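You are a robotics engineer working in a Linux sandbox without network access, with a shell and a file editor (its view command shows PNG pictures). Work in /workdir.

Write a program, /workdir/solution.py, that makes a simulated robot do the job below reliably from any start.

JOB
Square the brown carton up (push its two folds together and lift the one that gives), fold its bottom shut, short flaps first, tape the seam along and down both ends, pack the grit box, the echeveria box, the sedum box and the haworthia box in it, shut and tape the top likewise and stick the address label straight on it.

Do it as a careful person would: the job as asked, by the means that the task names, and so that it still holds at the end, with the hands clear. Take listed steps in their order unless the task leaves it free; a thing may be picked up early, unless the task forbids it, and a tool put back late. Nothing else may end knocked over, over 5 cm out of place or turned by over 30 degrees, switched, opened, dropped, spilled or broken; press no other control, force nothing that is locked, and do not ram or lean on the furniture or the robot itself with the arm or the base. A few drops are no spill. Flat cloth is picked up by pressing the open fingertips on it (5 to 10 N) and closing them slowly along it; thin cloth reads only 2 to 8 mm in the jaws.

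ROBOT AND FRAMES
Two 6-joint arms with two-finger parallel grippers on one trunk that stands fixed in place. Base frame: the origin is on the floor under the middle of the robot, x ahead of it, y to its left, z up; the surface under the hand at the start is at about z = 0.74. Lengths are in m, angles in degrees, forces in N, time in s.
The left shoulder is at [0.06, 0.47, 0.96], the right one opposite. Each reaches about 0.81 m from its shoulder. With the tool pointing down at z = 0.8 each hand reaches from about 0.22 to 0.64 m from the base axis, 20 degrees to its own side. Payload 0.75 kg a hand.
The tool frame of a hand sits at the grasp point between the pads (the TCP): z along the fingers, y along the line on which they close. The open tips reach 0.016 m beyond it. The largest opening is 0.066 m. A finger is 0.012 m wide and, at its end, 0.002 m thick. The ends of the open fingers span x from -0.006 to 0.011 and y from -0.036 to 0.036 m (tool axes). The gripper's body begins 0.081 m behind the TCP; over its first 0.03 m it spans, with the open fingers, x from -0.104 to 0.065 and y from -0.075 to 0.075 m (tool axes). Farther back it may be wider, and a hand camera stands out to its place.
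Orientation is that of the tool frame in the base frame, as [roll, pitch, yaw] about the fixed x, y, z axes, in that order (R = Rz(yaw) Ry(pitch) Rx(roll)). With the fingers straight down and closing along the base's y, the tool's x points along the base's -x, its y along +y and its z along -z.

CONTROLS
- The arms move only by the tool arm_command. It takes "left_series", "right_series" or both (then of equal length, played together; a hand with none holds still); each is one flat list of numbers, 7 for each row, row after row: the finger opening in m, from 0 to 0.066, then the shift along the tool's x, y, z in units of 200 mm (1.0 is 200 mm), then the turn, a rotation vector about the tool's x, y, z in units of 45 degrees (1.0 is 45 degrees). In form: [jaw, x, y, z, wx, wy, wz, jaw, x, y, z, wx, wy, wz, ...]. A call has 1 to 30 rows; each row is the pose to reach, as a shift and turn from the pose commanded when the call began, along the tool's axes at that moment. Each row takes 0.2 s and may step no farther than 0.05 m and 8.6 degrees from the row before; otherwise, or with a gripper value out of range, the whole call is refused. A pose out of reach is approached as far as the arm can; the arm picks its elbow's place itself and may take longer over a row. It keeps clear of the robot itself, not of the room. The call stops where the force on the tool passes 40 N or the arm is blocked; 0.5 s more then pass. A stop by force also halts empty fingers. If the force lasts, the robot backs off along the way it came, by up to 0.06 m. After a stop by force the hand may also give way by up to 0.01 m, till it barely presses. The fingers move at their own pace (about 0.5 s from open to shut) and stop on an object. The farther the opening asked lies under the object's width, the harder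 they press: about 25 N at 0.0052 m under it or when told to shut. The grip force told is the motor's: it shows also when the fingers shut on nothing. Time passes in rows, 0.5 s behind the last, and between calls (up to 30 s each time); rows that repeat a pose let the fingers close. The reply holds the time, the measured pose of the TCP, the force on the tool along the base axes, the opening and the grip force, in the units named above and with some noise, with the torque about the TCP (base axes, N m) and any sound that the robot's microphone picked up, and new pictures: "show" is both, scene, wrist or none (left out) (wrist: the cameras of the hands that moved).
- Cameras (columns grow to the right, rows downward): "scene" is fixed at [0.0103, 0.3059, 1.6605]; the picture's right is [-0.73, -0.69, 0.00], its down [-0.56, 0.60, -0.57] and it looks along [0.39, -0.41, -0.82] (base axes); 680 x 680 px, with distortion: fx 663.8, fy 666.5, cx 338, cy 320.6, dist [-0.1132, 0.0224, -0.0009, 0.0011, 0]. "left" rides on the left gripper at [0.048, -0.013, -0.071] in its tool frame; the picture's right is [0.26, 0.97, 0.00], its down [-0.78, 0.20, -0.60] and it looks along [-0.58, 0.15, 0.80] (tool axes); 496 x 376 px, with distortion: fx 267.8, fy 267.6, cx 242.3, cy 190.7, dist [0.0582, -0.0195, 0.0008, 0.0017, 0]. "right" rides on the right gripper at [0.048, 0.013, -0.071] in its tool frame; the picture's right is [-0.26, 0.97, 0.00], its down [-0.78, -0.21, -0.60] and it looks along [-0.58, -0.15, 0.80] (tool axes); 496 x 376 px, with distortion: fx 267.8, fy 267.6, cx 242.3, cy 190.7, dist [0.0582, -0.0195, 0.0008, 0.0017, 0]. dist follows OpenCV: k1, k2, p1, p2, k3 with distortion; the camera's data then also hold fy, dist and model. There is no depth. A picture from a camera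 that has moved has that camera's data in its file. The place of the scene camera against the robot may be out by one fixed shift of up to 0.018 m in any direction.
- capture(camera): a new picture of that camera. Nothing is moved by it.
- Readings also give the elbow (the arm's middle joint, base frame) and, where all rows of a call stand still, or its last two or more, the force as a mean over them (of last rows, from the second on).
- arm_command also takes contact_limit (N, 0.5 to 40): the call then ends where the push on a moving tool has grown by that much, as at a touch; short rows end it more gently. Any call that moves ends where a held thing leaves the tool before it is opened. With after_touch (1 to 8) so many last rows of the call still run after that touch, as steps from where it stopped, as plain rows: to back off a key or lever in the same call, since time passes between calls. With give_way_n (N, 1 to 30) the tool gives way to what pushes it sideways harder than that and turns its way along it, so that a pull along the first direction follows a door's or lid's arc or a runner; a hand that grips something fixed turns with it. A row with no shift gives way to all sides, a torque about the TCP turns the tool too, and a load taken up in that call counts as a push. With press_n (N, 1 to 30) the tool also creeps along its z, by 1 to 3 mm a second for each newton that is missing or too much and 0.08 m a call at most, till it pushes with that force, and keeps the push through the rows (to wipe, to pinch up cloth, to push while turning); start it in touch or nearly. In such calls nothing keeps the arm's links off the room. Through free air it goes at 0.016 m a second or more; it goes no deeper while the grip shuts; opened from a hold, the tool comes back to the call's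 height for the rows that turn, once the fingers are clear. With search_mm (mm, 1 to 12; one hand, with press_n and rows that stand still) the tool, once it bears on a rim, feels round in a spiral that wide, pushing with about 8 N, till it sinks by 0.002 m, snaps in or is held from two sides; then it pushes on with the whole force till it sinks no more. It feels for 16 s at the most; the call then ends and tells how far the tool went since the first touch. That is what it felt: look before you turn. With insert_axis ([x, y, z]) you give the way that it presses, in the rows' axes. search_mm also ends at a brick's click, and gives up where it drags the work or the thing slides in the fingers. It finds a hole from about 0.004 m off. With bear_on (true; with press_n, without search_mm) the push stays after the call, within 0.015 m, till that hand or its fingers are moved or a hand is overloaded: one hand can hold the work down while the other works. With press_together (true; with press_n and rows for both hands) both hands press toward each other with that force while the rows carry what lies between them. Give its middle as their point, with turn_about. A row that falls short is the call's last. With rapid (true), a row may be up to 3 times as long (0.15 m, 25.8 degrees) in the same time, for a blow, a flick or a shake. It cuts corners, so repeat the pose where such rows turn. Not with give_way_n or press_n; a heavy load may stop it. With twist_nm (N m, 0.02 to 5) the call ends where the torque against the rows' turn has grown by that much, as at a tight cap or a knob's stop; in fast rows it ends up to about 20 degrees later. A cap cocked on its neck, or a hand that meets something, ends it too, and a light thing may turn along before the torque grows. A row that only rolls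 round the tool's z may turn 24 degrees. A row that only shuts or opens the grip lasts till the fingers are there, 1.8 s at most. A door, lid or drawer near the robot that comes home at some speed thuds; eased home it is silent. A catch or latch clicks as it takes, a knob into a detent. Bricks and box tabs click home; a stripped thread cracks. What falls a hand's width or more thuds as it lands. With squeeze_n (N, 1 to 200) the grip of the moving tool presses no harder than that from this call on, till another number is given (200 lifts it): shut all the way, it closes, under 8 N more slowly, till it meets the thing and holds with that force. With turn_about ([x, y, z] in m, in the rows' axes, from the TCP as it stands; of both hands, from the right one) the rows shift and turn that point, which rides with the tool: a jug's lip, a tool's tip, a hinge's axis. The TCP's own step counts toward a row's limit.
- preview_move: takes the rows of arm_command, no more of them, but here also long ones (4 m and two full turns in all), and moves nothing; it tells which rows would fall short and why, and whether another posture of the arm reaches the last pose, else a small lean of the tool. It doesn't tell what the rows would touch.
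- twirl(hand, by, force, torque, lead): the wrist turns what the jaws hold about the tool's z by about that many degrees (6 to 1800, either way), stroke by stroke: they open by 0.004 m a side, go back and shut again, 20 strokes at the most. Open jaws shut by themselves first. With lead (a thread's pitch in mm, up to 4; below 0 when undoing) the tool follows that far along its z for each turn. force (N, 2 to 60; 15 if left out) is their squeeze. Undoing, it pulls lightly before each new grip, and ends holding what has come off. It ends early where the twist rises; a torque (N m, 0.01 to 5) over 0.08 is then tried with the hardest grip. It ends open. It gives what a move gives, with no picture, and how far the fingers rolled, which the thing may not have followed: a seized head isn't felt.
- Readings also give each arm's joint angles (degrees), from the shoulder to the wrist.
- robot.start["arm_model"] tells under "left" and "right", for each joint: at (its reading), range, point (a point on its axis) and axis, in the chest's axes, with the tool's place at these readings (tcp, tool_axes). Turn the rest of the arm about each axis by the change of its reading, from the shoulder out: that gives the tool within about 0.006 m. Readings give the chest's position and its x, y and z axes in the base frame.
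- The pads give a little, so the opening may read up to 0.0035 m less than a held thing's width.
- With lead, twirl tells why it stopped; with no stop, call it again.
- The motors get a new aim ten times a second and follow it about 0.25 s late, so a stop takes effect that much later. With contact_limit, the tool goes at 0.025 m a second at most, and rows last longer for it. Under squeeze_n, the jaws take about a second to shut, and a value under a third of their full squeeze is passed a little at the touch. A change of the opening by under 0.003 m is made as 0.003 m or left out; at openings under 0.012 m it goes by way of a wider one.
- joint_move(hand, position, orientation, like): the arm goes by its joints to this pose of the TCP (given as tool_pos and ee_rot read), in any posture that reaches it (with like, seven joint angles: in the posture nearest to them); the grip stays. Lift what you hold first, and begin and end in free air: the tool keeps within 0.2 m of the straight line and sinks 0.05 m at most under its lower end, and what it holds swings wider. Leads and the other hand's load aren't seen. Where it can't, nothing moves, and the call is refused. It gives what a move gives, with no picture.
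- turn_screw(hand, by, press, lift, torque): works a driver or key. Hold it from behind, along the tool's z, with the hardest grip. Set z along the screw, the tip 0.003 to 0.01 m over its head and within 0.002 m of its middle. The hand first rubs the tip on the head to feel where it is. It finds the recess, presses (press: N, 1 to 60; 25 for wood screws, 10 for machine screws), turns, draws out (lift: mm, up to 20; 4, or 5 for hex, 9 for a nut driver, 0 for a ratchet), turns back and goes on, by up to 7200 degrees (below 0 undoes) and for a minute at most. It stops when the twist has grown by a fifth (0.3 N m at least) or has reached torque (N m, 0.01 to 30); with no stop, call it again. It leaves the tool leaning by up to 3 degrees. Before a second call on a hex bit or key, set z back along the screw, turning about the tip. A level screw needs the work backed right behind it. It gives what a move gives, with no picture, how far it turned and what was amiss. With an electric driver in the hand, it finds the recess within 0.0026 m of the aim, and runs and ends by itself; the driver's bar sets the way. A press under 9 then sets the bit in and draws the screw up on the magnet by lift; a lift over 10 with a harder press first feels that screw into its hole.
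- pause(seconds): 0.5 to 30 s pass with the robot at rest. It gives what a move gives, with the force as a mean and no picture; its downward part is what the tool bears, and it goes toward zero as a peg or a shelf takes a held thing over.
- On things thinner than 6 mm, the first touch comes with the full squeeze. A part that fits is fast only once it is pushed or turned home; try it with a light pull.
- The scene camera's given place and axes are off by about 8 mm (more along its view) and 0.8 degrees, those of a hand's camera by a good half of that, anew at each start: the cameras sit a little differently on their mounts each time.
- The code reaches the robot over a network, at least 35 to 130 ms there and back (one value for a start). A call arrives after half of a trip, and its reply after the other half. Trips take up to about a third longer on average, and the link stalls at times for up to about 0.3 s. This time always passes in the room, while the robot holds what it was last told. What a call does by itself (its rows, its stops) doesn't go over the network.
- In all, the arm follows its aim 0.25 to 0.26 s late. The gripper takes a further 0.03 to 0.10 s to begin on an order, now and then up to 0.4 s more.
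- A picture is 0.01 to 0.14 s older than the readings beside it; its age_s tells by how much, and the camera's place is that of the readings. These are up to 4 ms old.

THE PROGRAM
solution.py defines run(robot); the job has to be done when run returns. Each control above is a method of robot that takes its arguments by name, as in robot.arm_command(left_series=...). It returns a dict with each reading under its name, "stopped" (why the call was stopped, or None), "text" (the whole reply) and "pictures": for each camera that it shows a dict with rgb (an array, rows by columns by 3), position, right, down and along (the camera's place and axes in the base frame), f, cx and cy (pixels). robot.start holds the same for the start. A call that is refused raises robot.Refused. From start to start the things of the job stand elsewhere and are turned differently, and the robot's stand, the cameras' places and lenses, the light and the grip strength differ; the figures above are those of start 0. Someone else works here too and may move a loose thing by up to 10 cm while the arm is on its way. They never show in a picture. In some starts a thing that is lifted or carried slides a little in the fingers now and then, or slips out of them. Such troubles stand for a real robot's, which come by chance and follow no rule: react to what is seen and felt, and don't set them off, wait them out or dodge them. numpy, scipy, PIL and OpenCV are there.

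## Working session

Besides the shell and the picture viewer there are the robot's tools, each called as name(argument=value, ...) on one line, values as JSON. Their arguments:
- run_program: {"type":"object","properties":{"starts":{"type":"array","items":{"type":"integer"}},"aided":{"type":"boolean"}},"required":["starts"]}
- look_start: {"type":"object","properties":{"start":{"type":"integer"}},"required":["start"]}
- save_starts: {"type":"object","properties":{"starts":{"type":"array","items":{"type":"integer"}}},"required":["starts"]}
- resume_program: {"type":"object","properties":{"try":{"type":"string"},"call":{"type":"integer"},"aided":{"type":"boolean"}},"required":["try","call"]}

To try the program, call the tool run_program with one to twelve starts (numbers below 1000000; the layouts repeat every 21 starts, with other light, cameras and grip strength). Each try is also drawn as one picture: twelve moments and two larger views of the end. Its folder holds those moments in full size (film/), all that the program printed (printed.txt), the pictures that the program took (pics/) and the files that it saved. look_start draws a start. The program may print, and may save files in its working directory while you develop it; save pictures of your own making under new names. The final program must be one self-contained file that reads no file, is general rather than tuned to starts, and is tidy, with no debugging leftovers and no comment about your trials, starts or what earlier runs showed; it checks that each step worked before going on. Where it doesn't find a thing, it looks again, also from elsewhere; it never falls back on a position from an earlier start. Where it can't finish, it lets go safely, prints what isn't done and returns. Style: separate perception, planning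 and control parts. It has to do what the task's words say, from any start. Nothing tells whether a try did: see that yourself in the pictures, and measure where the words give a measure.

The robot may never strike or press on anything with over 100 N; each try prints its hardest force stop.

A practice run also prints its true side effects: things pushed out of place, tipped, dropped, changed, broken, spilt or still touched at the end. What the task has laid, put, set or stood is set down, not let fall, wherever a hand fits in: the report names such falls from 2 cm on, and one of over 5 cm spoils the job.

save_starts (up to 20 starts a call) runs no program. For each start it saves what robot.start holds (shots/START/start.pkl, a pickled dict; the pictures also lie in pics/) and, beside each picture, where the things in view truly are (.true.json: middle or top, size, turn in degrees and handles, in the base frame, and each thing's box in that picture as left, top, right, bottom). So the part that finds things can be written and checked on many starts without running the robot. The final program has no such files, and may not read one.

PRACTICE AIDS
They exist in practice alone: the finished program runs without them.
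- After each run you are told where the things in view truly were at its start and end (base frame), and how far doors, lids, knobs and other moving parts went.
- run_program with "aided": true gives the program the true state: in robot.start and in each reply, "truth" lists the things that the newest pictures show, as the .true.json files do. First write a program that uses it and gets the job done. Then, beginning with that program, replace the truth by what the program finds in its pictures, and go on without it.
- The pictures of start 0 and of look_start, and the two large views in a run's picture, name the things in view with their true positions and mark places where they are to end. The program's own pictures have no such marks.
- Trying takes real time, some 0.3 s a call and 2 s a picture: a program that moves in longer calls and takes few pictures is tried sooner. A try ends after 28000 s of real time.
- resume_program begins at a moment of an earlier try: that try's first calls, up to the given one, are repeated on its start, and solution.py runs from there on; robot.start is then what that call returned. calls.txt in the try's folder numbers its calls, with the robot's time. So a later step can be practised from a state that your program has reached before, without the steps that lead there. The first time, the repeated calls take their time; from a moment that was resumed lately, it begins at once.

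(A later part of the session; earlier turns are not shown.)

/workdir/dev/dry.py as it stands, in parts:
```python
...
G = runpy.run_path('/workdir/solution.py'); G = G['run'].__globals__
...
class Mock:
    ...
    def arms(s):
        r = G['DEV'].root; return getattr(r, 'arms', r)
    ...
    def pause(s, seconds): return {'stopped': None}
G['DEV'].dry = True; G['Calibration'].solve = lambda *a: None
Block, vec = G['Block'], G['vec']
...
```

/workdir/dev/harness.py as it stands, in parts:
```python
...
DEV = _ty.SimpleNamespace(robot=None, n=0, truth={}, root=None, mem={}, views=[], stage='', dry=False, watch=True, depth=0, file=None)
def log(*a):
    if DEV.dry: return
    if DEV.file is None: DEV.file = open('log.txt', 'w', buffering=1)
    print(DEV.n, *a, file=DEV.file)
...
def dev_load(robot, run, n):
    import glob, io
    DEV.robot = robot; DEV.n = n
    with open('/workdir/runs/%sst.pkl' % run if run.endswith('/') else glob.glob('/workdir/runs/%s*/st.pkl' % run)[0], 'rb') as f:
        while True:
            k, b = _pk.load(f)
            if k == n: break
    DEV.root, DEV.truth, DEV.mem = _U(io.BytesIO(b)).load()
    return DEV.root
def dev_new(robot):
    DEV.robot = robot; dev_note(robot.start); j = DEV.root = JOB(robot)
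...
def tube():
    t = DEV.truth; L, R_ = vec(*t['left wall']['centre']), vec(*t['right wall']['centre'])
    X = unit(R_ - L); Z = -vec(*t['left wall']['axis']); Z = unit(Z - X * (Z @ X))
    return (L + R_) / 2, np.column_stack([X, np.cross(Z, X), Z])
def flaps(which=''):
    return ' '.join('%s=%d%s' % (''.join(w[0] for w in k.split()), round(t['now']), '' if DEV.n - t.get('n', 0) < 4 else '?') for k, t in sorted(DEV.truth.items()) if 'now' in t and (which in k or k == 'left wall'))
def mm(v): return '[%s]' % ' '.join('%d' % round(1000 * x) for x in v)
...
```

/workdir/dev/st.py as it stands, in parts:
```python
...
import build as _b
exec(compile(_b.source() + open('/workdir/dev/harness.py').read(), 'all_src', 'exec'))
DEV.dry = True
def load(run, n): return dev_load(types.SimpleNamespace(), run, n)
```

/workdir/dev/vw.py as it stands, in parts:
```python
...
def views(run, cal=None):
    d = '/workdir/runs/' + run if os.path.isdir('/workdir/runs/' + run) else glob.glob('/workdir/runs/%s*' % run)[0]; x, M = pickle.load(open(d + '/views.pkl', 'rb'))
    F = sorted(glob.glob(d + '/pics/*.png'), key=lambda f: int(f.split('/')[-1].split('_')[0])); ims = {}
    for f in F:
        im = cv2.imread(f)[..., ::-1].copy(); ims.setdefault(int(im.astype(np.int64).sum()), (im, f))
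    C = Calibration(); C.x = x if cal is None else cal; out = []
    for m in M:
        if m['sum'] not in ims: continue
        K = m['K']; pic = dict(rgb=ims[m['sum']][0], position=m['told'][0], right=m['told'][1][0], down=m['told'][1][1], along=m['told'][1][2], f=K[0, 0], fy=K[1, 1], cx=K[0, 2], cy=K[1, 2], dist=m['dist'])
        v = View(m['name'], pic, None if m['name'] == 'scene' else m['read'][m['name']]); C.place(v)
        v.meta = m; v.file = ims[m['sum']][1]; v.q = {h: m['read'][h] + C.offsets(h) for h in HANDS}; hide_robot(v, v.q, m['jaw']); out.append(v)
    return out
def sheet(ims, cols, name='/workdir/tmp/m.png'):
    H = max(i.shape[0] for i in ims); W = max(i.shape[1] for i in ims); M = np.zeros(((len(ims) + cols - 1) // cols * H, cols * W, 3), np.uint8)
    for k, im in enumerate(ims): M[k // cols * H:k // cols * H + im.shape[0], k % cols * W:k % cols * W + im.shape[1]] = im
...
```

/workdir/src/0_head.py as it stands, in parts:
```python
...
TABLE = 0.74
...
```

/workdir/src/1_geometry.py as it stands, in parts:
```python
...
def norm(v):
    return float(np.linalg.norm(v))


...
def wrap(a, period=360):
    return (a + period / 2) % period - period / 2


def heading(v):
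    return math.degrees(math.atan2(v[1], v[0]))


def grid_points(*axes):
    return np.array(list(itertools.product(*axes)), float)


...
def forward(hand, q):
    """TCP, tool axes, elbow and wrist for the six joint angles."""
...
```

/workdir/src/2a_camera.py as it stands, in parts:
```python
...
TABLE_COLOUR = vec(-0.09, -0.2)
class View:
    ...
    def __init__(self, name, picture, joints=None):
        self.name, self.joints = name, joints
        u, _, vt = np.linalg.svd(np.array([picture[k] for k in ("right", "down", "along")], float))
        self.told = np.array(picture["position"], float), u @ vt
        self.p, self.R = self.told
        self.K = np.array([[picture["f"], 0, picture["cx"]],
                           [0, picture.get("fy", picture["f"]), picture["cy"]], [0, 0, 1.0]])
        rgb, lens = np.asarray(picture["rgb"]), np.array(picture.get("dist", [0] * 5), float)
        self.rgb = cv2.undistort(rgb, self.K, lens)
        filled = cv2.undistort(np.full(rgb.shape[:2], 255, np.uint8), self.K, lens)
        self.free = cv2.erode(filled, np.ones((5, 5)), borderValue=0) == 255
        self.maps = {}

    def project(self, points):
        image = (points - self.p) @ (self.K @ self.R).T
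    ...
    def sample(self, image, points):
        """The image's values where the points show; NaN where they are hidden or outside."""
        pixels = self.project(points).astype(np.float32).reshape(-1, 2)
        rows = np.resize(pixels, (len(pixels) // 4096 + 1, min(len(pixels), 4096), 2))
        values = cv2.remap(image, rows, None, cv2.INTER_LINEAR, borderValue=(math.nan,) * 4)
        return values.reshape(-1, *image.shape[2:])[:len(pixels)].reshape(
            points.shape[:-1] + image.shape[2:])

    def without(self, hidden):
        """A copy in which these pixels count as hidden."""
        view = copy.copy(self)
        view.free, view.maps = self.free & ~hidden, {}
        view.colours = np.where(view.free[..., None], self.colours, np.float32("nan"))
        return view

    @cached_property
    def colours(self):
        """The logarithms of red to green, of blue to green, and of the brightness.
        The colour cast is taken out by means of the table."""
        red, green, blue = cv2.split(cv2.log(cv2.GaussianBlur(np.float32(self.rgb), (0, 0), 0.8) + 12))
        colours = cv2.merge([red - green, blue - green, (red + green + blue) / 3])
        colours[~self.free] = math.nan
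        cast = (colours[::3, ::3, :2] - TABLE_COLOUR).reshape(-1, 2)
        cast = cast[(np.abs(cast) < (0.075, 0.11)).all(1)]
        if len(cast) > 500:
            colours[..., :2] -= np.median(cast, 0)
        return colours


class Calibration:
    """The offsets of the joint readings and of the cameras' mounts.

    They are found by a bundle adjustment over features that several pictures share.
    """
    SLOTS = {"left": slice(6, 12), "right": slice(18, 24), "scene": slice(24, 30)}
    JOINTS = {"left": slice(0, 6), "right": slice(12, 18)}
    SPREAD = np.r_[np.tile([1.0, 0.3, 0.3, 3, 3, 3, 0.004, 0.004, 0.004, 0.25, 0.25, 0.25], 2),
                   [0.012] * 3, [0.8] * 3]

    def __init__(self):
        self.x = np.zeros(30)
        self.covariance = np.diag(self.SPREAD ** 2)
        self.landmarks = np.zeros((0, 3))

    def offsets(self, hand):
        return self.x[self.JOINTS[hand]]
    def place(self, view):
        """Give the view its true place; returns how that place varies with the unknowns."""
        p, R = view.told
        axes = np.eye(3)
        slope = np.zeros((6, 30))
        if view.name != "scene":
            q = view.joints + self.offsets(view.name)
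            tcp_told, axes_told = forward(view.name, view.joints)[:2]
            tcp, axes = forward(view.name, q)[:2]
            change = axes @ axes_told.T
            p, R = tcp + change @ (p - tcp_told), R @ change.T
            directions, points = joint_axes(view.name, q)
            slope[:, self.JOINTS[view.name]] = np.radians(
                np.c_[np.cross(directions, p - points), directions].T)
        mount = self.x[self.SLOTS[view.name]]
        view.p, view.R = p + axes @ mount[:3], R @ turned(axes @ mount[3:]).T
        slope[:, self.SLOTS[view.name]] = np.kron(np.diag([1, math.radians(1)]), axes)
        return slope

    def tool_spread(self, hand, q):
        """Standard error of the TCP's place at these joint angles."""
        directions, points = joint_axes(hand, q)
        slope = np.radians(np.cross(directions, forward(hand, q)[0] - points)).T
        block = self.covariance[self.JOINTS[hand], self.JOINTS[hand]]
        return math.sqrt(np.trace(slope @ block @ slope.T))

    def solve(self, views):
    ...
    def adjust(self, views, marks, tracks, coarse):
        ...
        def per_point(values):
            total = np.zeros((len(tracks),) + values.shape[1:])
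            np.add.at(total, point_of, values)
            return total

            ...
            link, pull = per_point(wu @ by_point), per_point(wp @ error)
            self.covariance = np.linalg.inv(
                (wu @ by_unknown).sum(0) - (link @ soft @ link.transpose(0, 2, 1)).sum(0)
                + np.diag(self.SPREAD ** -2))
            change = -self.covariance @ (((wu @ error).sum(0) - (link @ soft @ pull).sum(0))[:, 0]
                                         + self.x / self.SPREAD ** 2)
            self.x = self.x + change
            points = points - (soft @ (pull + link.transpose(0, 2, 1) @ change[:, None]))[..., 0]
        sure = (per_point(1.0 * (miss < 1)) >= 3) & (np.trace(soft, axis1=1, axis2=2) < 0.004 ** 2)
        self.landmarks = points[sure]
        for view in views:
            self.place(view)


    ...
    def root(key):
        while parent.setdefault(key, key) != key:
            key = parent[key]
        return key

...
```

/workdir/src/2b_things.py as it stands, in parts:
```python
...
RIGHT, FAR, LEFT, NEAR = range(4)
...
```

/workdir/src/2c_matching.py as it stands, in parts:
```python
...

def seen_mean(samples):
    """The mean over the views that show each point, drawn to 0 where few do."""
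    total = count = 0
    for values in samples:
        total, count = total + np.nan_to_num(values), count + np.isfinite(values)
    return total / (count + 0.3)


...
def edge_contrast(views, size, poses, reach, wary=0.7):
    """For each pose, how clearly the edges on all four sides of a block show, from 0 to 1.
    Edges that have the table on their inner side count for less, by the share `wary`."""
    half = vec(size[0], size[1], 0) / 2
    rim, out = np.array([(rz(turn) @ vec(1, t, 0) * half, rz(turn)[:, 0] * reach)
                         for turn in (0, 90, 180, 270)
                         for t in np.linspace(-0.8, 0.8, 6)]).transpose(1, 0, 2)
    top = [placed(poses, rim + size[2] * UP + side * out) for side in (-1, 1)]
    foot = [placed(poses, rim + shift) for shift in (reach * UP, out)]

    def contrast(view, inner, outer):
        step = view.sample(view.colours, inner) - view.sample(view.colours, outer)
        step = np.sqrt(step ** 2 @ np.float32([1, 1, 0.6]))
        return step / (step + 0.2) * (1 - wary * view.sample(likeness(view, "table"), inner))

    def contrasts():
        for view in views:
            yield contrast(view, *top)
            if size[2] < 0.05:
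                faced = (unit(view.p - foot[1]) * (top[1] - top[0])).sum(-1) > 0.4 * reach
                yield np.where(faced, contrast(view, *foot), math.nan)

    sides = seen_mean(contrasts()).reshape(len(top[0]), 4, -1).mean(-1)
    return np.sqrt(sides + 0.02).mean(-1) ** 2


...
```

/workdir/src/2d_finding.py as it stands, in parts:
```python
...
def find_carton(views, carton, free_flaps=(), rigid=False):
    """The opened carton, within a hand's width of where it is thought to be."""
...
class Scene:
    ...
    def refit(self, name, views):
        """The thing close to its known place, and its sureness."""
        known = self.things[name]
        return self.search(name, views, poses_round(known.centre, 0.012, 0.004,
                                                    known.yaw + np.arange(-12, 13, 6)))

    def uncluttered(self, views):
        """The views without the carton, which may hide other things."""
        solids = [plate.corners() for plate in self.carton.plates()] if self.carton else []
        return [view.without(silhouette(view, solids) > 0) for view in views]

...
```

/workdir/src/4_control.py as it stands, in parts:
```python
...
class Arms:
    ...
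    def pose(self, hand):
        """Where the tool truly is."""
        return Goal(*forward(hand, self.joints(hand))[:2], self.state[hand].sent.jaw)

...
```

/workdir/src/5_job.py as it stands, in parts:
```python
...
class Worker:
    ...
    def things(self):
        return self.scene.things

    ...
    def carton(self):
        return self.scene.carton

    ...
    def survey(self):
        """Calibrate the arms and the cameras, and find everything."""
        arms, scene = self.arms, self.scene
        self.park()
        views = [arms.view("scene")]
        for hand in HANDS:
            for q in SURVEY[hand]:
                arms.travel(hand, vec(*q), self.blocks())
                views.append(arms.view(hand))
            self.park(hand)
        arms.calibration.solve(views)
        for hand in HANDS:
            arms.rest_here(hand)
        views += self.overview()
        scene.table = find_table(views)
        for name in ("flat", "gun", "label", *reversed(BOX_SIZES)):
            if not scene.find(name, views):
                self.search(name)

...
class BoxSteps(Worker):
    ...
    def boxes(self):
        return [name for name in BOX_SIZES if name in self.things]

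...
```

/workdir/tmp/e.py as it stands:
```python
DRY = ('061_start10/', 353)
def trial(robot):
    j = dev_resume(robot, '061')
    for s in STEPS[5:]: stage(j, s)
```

```bash
cd /workdir; python3 - <<'E'
def sub(f, a, b):
    s = open(f).read(); assert s.count(a) == 1, (f, a, s.count(a)); open(f, 'w').write(s.replace(a, b))
sub('src/2a_camera.py', '''    @cached_property
    def colours(self):
        """The logarithms of red to green, of blue to green, and of the brightness.
        The colour cast is taken out by means of the table."""
        red, green, blue = cv2.split(cv2.log(cv2.GaussianBlur(np.float32(self.rgb), (0, 0), 0.8) + 12))
        colours = cv2.merge([red - green, blue - green, (red + green + blue) / 3])
        colours[~self.free] = math.nan
        cast = (colours[::3, ::3, :2] - TABLE_COLOUR).reshape(-1, 2)
        cast = cast[(np.abs(cast) < (0.075, 0.11)).all(1)]
        if len(cast) > 500:
            colours[..., :2] -= np.median(cast, 0)
        return colours
''', '''    def tints(self):
        """The logarithms of red to green, of blue to green, and of the brightness."""
        red, green, blue = cv2.split(cv2.log(cv2.GaussianBlur(np.float32(self.rgb), (0, 0), 0.8) + 12))
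        tints = cv2.merge([red - green, blue - green, (red + green + blue) / 3])
        tints[~self.free] = math.nan
        return tints

    @cached_property
    def colours(self):
        return self.tints() - np.float32([*self.cast, 0])
''')
sub('src/2a_camera.py', '''        self.maps = {}

    def project''', '''        self.cast, self.maps = np.zeros(2), {}

    def project''')
sub('src/2a_camera.py', '''        self.landmarks = np.zeros((0, 3))

''', '''        self.casts = dict.fromkeys(self.SLOTS, np.zeros(2))

''')
sub('src/2a_camera.py', '''        """Give the view its true place; returns how that place varies with the unknowns."""
        p, R = view.told
''', '''        """Give the view its true place and cast; returns how the place varies with the unknowns."""
        view.cast = self.casts[view.name]
        p, R = view.told
''')
sub('src/2a_camera.py', '''    def tool_spread(self, hand, q):''', '''    def balance(self, views):
        """Find each camera's colour cast from how the table looks in it."""
        spots = grid_points(np.arange(0.35, 0.7, 0.01), np.arange(-0.6, 0.36, 0.01), [TABLE])
        for name in self.casts:
            casts = np.vstack([view.sample(view.tints(), spots) for view in views if view.name == name])
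            casts = casts[casts[:, 2] > 3.6, :2] - TABLE_COLOUR
            for reach in (0.2, 0.12, 0.07):
                near = casts[np.linalg.norm(casts - self.casts[name], axis=1) < reach]
                if len(near) > 100:
                    self.casts[name] = np.median(near, 0)
        for view in views:
            self.place(view)

    def tool_spread(self, hand, q):''')
sub('src/2a_camera.py', '''        sure = (per_point(1.0 * (miss < 1)) >= 3) & (np.trace(soft, axis1=1, axis2=2) < 0.004 ** 2)
        self.landmarks = points[sure]
''', '')
sub('src/2a_camera.py', '''    """The offsets of the joint readings and of the cameras' mounts.

    They are found''', '''    """The offsets of the joint readings and of the cameras' mounts, and the cameras' casts.

    The offsets are found''')
sub('src/5_job.py', '''        arms.calibration.solve(views)
''', '''        arms.calibration.solve(views)
        arms.calibration.balance(views)
''')
sub('src/2c_matching.py', '''def seen_mean(samples):
    """The mean over the views that show each point, drawn to 0 where few do."""
    total = count = 0
    for values in samples:
        total, count = total + np.nan_to_num(values), count + np.isfinite(values)
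    return total / (count + 0.3)
''', '''def seen_mean(samples, unseen=0.0):
    """The mean over the views that show each point, drawn to 0 where few do."""
    total = count = 0
    for values in samples:
        total, count = total + np.nan_to_num(values), count + np.isfinite(values)
    return np.where(count, total / (count + 0.3), unseen)
''')
sub('src/2c_matching.py', 'seen_mean(contrasts())', 'seen_mean(contrasts(), 0.27)')
sub('dev/vw.py', "out.append(v)\n    return out", "out.append(v)\n    if len({v.name for v in out}) == 3: C.balance([v for c in C.casts for v in [v for v in out if v.name == c][:12]]); [C.place(v) for v in out]\n    global CAL; CAL = C\n    return out")
sub('dev/dry.py', "G['Calibration'].solve = lambda *a: None", "G['Calibration'].solve = G['Calibration'].balance = lambda *a: None")
sub('dev/harness.py', "    return DEV.root\ndef dev_new", "    c = DEV.root.arms.calibration\n    if not hasattr(c, 'casts'): c.casts = dict(left=vec(-0.1, 0.12), right=vec(0, 0.05), scene=vec(-0.02, 0.08))\n    return DEV.root\ndef dev_new")
E
grep -n "landmarks\|tool_spread" src/*.py dev/*.py | head
cat > tmp/c2.py <<'E'
from vw import *
import vw, time
def truec(v, stance):
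    DEV.truth = v.meta['truth']; c, K = tube(); w = 'top' if stance == 'upright' else 'bottom'
    return c, wrap(heading(K[:, 0]) + 48, 180) - 48, flaps(w)
for run in ('061', '063', '066'):
    V = views(run); print(run, {k: v.round(2) for k, v in vw.CAL.casts.items()})
    for i, v in enumerate(V):
        m = v.meta
        if m['tag'] in ('look_at', 'begin') and v.name == 'scene' and m['stage'] != 'pack':
            vs = [u for u in V[max(0, i - 2):i + 1] if u.meta['tag'] == m['tag'] and m['n'] - u.meta['n'] < 3]
            j = load(glob.glob('runs/%s*' % run)[0].split('/')[1] + '/', m['n'] - 1)
            if j.carton is None: continue
            t = time.time(); free = (FAR, NEAR) if m['tag'] == 'look_at' and j.carton.stance != 'lying' else ()
            c, s = find_carton(vs, j.carton, free, rigid=m['tag'] == 'begin'); T = truec(v, c.stance)
            print(' ', m['n'], m['stage'][:12], m['tag'], len(vs), mm(c.pose[:2] - T[0][:2]), '%.1f' % wrap(c.pose[2] - T[1]), 'skew %.0f' % c.skew, np.round(c.flaps), T[2], 'sure %.2f' % s, '%.1fs' % (time.time() - t))
        if m['tag'] == 'approach' and m['stage'] == 'pack':
            j = load(glob.glob('runs/%s*' % run)[0].split('/')[1] + '/', m['n'] - 1); P = forward(v.name, v.q[v.name])[0]
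            name = min(j.boxes(), key=lambda k: norm(j.things[k].centre - P)); j.scene.search = lambda *a: _s(j.scene, *a)
            import st; _s = st._search
            b, s = j.scene.refit(name, j.scene.uncluttered([v])); t = m['truth'][name + ' box']
            print('     ', m['n'], name, mm(b.centre[:2] - t['centre'][:2]), '%.0f' % wrap(b.yaw - t['yaw'], 180), 'sure %.2f' % s)
E
./py tmp/c2.py
```

```text
src/2a_camera.py:110:    def tool_spread(self, hand, q):
061 {'left': array([-0.1 ,  0.11]), 'right': array([0.  , 0.05]), 'scene': array([-0.02,  0.08])}
  237 square look_at 3 [4 -6] -0.5 skew 0 [0 0 0 0] bbf=0 fbf=0? lbf=0 lw=93 rbf=0 sure 1.52 0.3s
  247 stand begin 2 [7 -1] -0.1 skew 3 [0 0 0 0] bbf=0 fbf=0 lbf=0 lw=93 rbf=0 sure 1.49 0.2s
  270 stand look_at 3 [2 -3] 0.8 skew -1 [  0. -13.   0.  -8.] bbf=-1 fbf=0 lbf=0 lw=90 rbf=0 sure 1.40 0.3s
  281 fold_short_f begin 3 [4 0] 0.6 skew -1 [0 0 0 0] bbf=-1 fbf=0 lbf=0 lw=90 rbf=0 sure 1.39 0.2s
  299 fold_short_f look_at 3 [2 -3] 1.0 skew -1 [ 75.   0.  75. -10.] bbf=-1 fbf=0 lbf=80 lw=90 rbf=79 sure 1.43 0.3s
  312 fold_long_fl begin 3 [0 -4] -1.8 skew 0 [75  0 75  0] bbf=-1 fbf=0 lbf=80 lw=90 rbf=79 sure 1.43 0.2s
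  352 tape look_at 2 [3 -3] 0.3 skew 2 [90. 75. 90. 90.] bbf=90 fbf=90 lbf=90 lw=92 rbf=90 sure 1.50 0.2s
063 {'left': array([-0.1 ,  0.11]), 'right': array([0.01, 0.05]), 'scene': array([-0.03,  0.07])}
  357 tape look_at 2 [5 -4] 0.1 skew 1 [90. 72. 90. 90.] bbf=90 fbf=90 lbf=90 lw=92 rbf=90 sure 1.49 0.2s
  417 tape look_at 3 [4 -4] -0.2 skew 2 [90. 80. 90. 82.] bbf=90 fbf=90 lbf=90 lw=92 rbf=90 sure 1.24 0.3s
  429 turn_over begin 3 [1 -1] 1.6 skew 2 [90. 82. 90. 84.] bbf=90 fbf=90 lbf=90 lw=92 rbf=90 sure 1.10 0.2s
  458 turn_over look_at 3 [3 -2] 0.2 skew -2 [ 0. -2.  0. -2.] btf=0 ftf=1 ltf=0 lw=92 rtf=0 sure 1.42 0.2s
  473 spread_flaps begin 3 [3 -4] -1.5 skew -2 [0 0 0 0] btf=0 ftf=1 ltf=0 lw=92 rtf=0 sure 1.47 0.2s
  498 spread_flaps look_at 3 [0 -5] 1.0 skew -4 [ 0. -3.  0. 57.] btf=-1 ftf=1 ltf=0 lw=92 rtf=0 sure 1.36 0.3s
      503 grit [4 0] -2 sure 1.42
      529 grit [3 -2] 0 sure 1.81
066 {'left': array([-0.1 ,  0.11]), 'right': array([0.01, 0.05]), 'scene': array([-0.03,  0.07])}
  357 tape look_at 2 [4 -4] -0.1 skew 2 [90. 75. 90. 90.] bbf=90 fbf=90 lbf=90 lw=92 rbf=90 sure 1.49 0.2s
  423 tape look_at 3 [3 -3] 0.2 skew 2 [90. 82. 90. 81.] bbf=90 fbf=90 lbf=90 lw=92 rbf=90 sure 1.24 0.3s
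  435 turn_over begin 3 [0 -1] 1.7 skew 2 [90. 82. 90. 84.] bbf=90 fbf=90 lbf=90 lw=92 rbf=90 sure 1.11 0.2s
  464 turn_over look_at 3 [3 -2] 0.6 skew -2 [ 0. -2.  0. -2.] btf=1 ftf=1 ltf=0 lw=92 rtf=0 sure 1.43 0.3s
  477 spread_flaps begin 3 [3 -3] -1.3 skew -2 [0 0 0 0] btf=1 ftf=1 ltf=0 lw=92 rtf=0 sure 1.35 0.2s
  501 spread_flaps look_at 3 [3 -3] 0.6 skew -2 [  0. -20.   0.  -1.] btf=-40 ftf=-22 ltf=0 lw=92 rtf=0 sure 1.37 0.2s
      506 grit [4 -2] -0 sure 1.65
      533 grit [2 -2] -1 sure 1.83
      557 echeveria [2 -2] 0 sure 1.59
      583 echeveria [1 -2] -1 sure 1.40
      620 echeveria [3 -3] -0 sure 1.52
      646 echeveria [1 -3] -1 sure 1.39
      670 sedum [3 -3] 0 sure 1.67
      696 sedum [2 -2] 0 sure 1.67
      719 haworthia [4 -1] 0 sure 1.51
      746 haworthia [1 -2] -1 sure 1.65
  774 see_carton look_at 3 [2 -3] -0.0 skew -2 [  0. -22.   0.  -6.] btf=-40 ftf=-22 ltf=0 lw=92 rtf=0 sure 1.14 0.4s
  780 see_carton look_at 3 [2 -3] -0.4 skew -2 [  0. -22.   0.  -6.] btf=-40 ftf=-22 ltf=0 lw=92 rtf=0 sure 1.14 0.3s
```

```bash
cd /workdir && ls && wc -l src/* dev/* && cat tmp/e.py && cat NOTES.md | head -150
```

```text
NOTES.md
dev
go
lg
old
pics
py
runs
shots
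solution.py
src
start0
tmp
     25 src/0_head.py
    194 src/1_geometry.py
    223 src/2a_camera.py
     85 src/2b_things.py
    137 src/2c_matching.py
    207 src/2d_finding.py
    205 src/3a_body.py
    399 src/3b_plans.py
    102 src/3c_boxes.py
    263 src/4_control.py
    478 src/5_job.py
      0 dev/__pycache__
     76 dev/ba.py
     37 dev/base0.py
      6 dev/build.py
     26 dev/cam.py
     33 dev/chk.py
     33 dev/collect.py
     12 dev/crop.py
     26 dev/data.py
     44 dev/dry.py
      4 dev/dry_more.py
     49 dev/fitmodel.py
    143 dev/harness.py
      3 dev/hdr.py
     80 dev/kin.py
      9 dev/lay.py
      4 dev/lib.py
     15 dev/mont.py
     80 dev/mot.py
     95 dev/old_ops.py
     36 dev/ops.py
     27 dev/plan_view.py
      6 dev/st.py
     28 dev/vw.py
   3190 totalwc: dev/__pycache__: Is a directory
```

```bash
cd /workdir && cat tmp/e.py; cat src/0_head.py src/1_geometry.py
```

```text
DRY = ('061_start10/', 353)
def trial(robot):
    j = dev_resume(robot, '061')
    for s in STEPS[5:]: stage(j, s)
"""Erect a flat carton, tape its bottom, pack four boxes, tape its top and label it.

Lengths are in m, angles in degrees, forces in N; places are in the base frame.
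The file has five parts: geometry, perception, planning, control and the job.
"""
import copy
import itertools
import math
from dataclasses import dataclass, field, replace
from functools import cached_property, lru_cache

import cv2
import numpy as np
from scipy.spatial.distance import cdist
from scipy.spatial.transform import Rotation

HANDS = ("left", "right")
OTHER = {"left": "right", "right": "left"}
TABLE = 0.74
OPEN = 0.066
TIP = 0.016


class Failure(Exception):
    """A step that could not be done."""
# ----------------------------------------------------------------------------
# Geometry and arm kinematics
# ----------------------------------------------------------------------------

def vec(*values):
    return np.array(values, float)


UP = vec(0, 0, 1)


def norm(v):
    return float(np.linalg.norm(v))


def unit(v):
    v = np.asarray(v, float)
    return v / np.linalg.norm(v, axis=-1, keepdims=True)


def sin(a):
    return math.sin(math.radians(a))


def cos(a):
    return math.cos(math.radians(a))


def wrap(a, period=360):
    return (a + period / 2) % period - period / 2


def heading(v):
    return math.degrees(math.atan2(v[1], v[0]))


def grid_points(*axes):
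    return np.array(list(itertools.product(*axes)), float)


def rx(a):
    return np.array([[1, 0, 0], [0, cos(a), -sin(a)], [0, sin(a), cos(a)]])


def ry(a):
    return np.array([[cos(a), 0, sin(a)], [0, 1, 0], [-sin(a), 0, cos(a)]])


def rz(a):
    return np.array([[cos(a), -sin(a), 0], [sin(a), cos(a), 0], [0, 0, 1]])


def turn_of(R):
    return np.degrees(Rotation.from_matrix(R).as_rotvec())


def turned(v):
    return Rotation.from_rotvec(np.radians(v)).as_matrix()


def aim(yaw, lean, roll=0):
    """Tool pointing down, its tip leaned toward the azimuth `yaw`, rolled about itself."""
    return rz(yaw) @ ry(180 - lean) @ rz(roll)


def frame(z, y):
    """Axes with the given z, and y as near to the given y as can be."""
    z = unit(z)
    y = unit(y - z * np.dot(y, z))
    return np.column_stack([np.cross(y, z), y, z])


SIDE = {"left": -1, "right": 1}
SHOULDER = {"left": vec(0.06, 0.47, 0.96), "right": vec(0.06, -0.47, 0.96)}
UPPER_ARM, FOREARM, HAND, ARM_BEND = 0.30594, 0.3, 0.2, 11.31
JOINT_LOW = vec(-175, -104, 16, -175, -105, -175)
JOINT_HIGH = vec(175, 70, 178, 175, 126, 175)


def forward(hand, q):
    """TCP, tool axes, elbow and wrist for the six joint angles."""
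    side = SIDE[hand]
    base = rz(side * q[0])
    elbow = SHOULDER[hand] + base @ ry(q[1] + ARM_BEND)[:, 2] * UPPER_ARM
    fore = base @ ry(q[1] + q[2])
    wrist = elbow + fore[:, 2] * FOREARM
    R = fore @ rz(side * q[3]) @ ry(q[4]) @ rz(side * q[5])
    return wrist + R[:, 2] * HAND, R, elbow, wrist


def joint_axes(hand, q):
    """Direction of each joint's axis and a point on it."""
    side = SIDE[hand]
    _, R, elbow, wrist = forward(hand, q)
    base = rz(side * q[0])
    fore = base @ ry(q[1] + q[2])
    axes = [side * UP, base[:, 1], base[:, 1], side * fore[:, 2],
            (fore @ rz(side * q[3]))[:, 1], side * R[:, 2]]
    return np.array(axes), np.array([SHOULDER[hand]] * 2 + [elbow] + [wrist] * 3)


def inverse(hand, p, R, flipped=False):
    """Joint angles for a tool pose with either bend of the wrist; None if out of reach."""
    side = SIDE[hand]
    w = p - R[:, 2] * HAND - SHOULDER[hand]
    c = (w @ w - UPPER_ARM ** 2 - FOREARM ** 2) / (2 * UPPER_ARM * FOREARM)
    if c > 1:
        return None
    bend = math.acos(max(c, -1))
    lift = (math.atan2(math.hypot(w[0], w[1]), w[2])
            - math.atan2(FOREARM * math.sin(bend), UPPER_ARM + FOREARM * math.cos(bend)))
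    yaw, q2, q3 = heading(w), math.degrees(lift) - ARM_BEND, math.degrees(bend) + ARM_BEND
    M = (rz(yaw) @ ry(q2 + q3)).T @ R
    q4, q6 = heading(M[:, 2]), heading((-M[2, 0], M[2, 1]))
    q5 = math.degrees(math.acos(min(1, max(-1, M[2, 2]))))
    if flipped:
        q4, q5, q6 = wrap(q4 + 180), -q5, wrap(q6 + 180)
    return vec(side * yaw, q2, q3, side * q4, q5, side * q6)


def inverse_near(hand, p, R, near):
    """The joint angles that continue from `near` without a jump."""
    q = inverse(hand, p, R)
    if q is None:
        return None
    other = q * vec(1, 1, 1, 1, -1, 1) + vec(0, 0, 0, 180, 0, 180)
    return min((near + wrap(k - near) for k in (q, other)), key=lambda k: np.abs(k - near).sum())


def joint_margin(q):
    return -math.inf if q is None else float(min((q - JOINT_LOW).min(), (JOINT_HIGH - q).min()))


@dataclass
class Block:
    """A box in space: its middle, its axes and its three edge lengths."""
    centre: np.ndarray
    R: np.ndarray
    size: np.ndarray

    @property
    def yaw(self):
        return heading(self.R[:, 0])

    def at(self, *local):
        return self.centre + self.R @ vec(*local)

    def way(self, *local):
        return self.R @ vec(*local)

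    def corners(self):
        signs = np.array(list(itertools.product((-0.5, 0.5), repeat=3)))
        return self.centre + (signs * self.size) @ self.R.T

    def lattice(self, spacing=0.03):
        """Points that fill the box, no farther apart than this."""
        steps = [np.linspace(-s / 2, s / 2, 1 + math.ceil(s / spacing)) for s in self.size]
        return self.centre + grid_points(*steps) @ self.R.T

    def distance(self, points):
        """Signed distance of each point from the box."""
        d = np.abs((points - self.centre) @ self.R) - self.size / 2
        return np.linalg.norm(np.maximum(d, 0), axis=-1) + np.minimum(d.max(-1), 0)


@dataclass
class Goal:
    """A pose of the TCP, the opening of the fingers, and the force and torque to exert there."""
    p: np.ndarray
    R: np.ndarray
    jaw: float = None
    push: np.ndarray = field(default_factory=lambda: np.zeros(3))
    twist: np.ndarray = field(default_factory=lambda: np.zeros(3))

    def shifted(self, shift, **changes):
        """The goal moved into free air, where it pushes on nothing."""
        return replace(Goal(self.p + shift, self.R, self.jaw), **changes)

    @property
    def tip(self):
        return self.p + self.R[:, 2] * TIP


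def tip_goal(tip, R, jaw=None, push=(0, 0, 0)):
    """The goal that puts the middle between the fingertips at `tip`."""
    return Goal(tip - R[:, 2] * TIP, R, jaw, vec(*push))


def touch_goal(point, normal, R, force=0.0, jaw=0.0):
    """The goal where the fingertips bear on a face at `point`, against its normal."""
    across = R.T @ normal
    corner = vec(0.0025 - 0.006 * np.clip(4 * across[0], -1, 1),
                 0 if jaw else -0.002 * np.clip(4 * across[1], -1, 1), TIP)
    return Goal(point - R @ corner, R, jaw, -force * normal)
```

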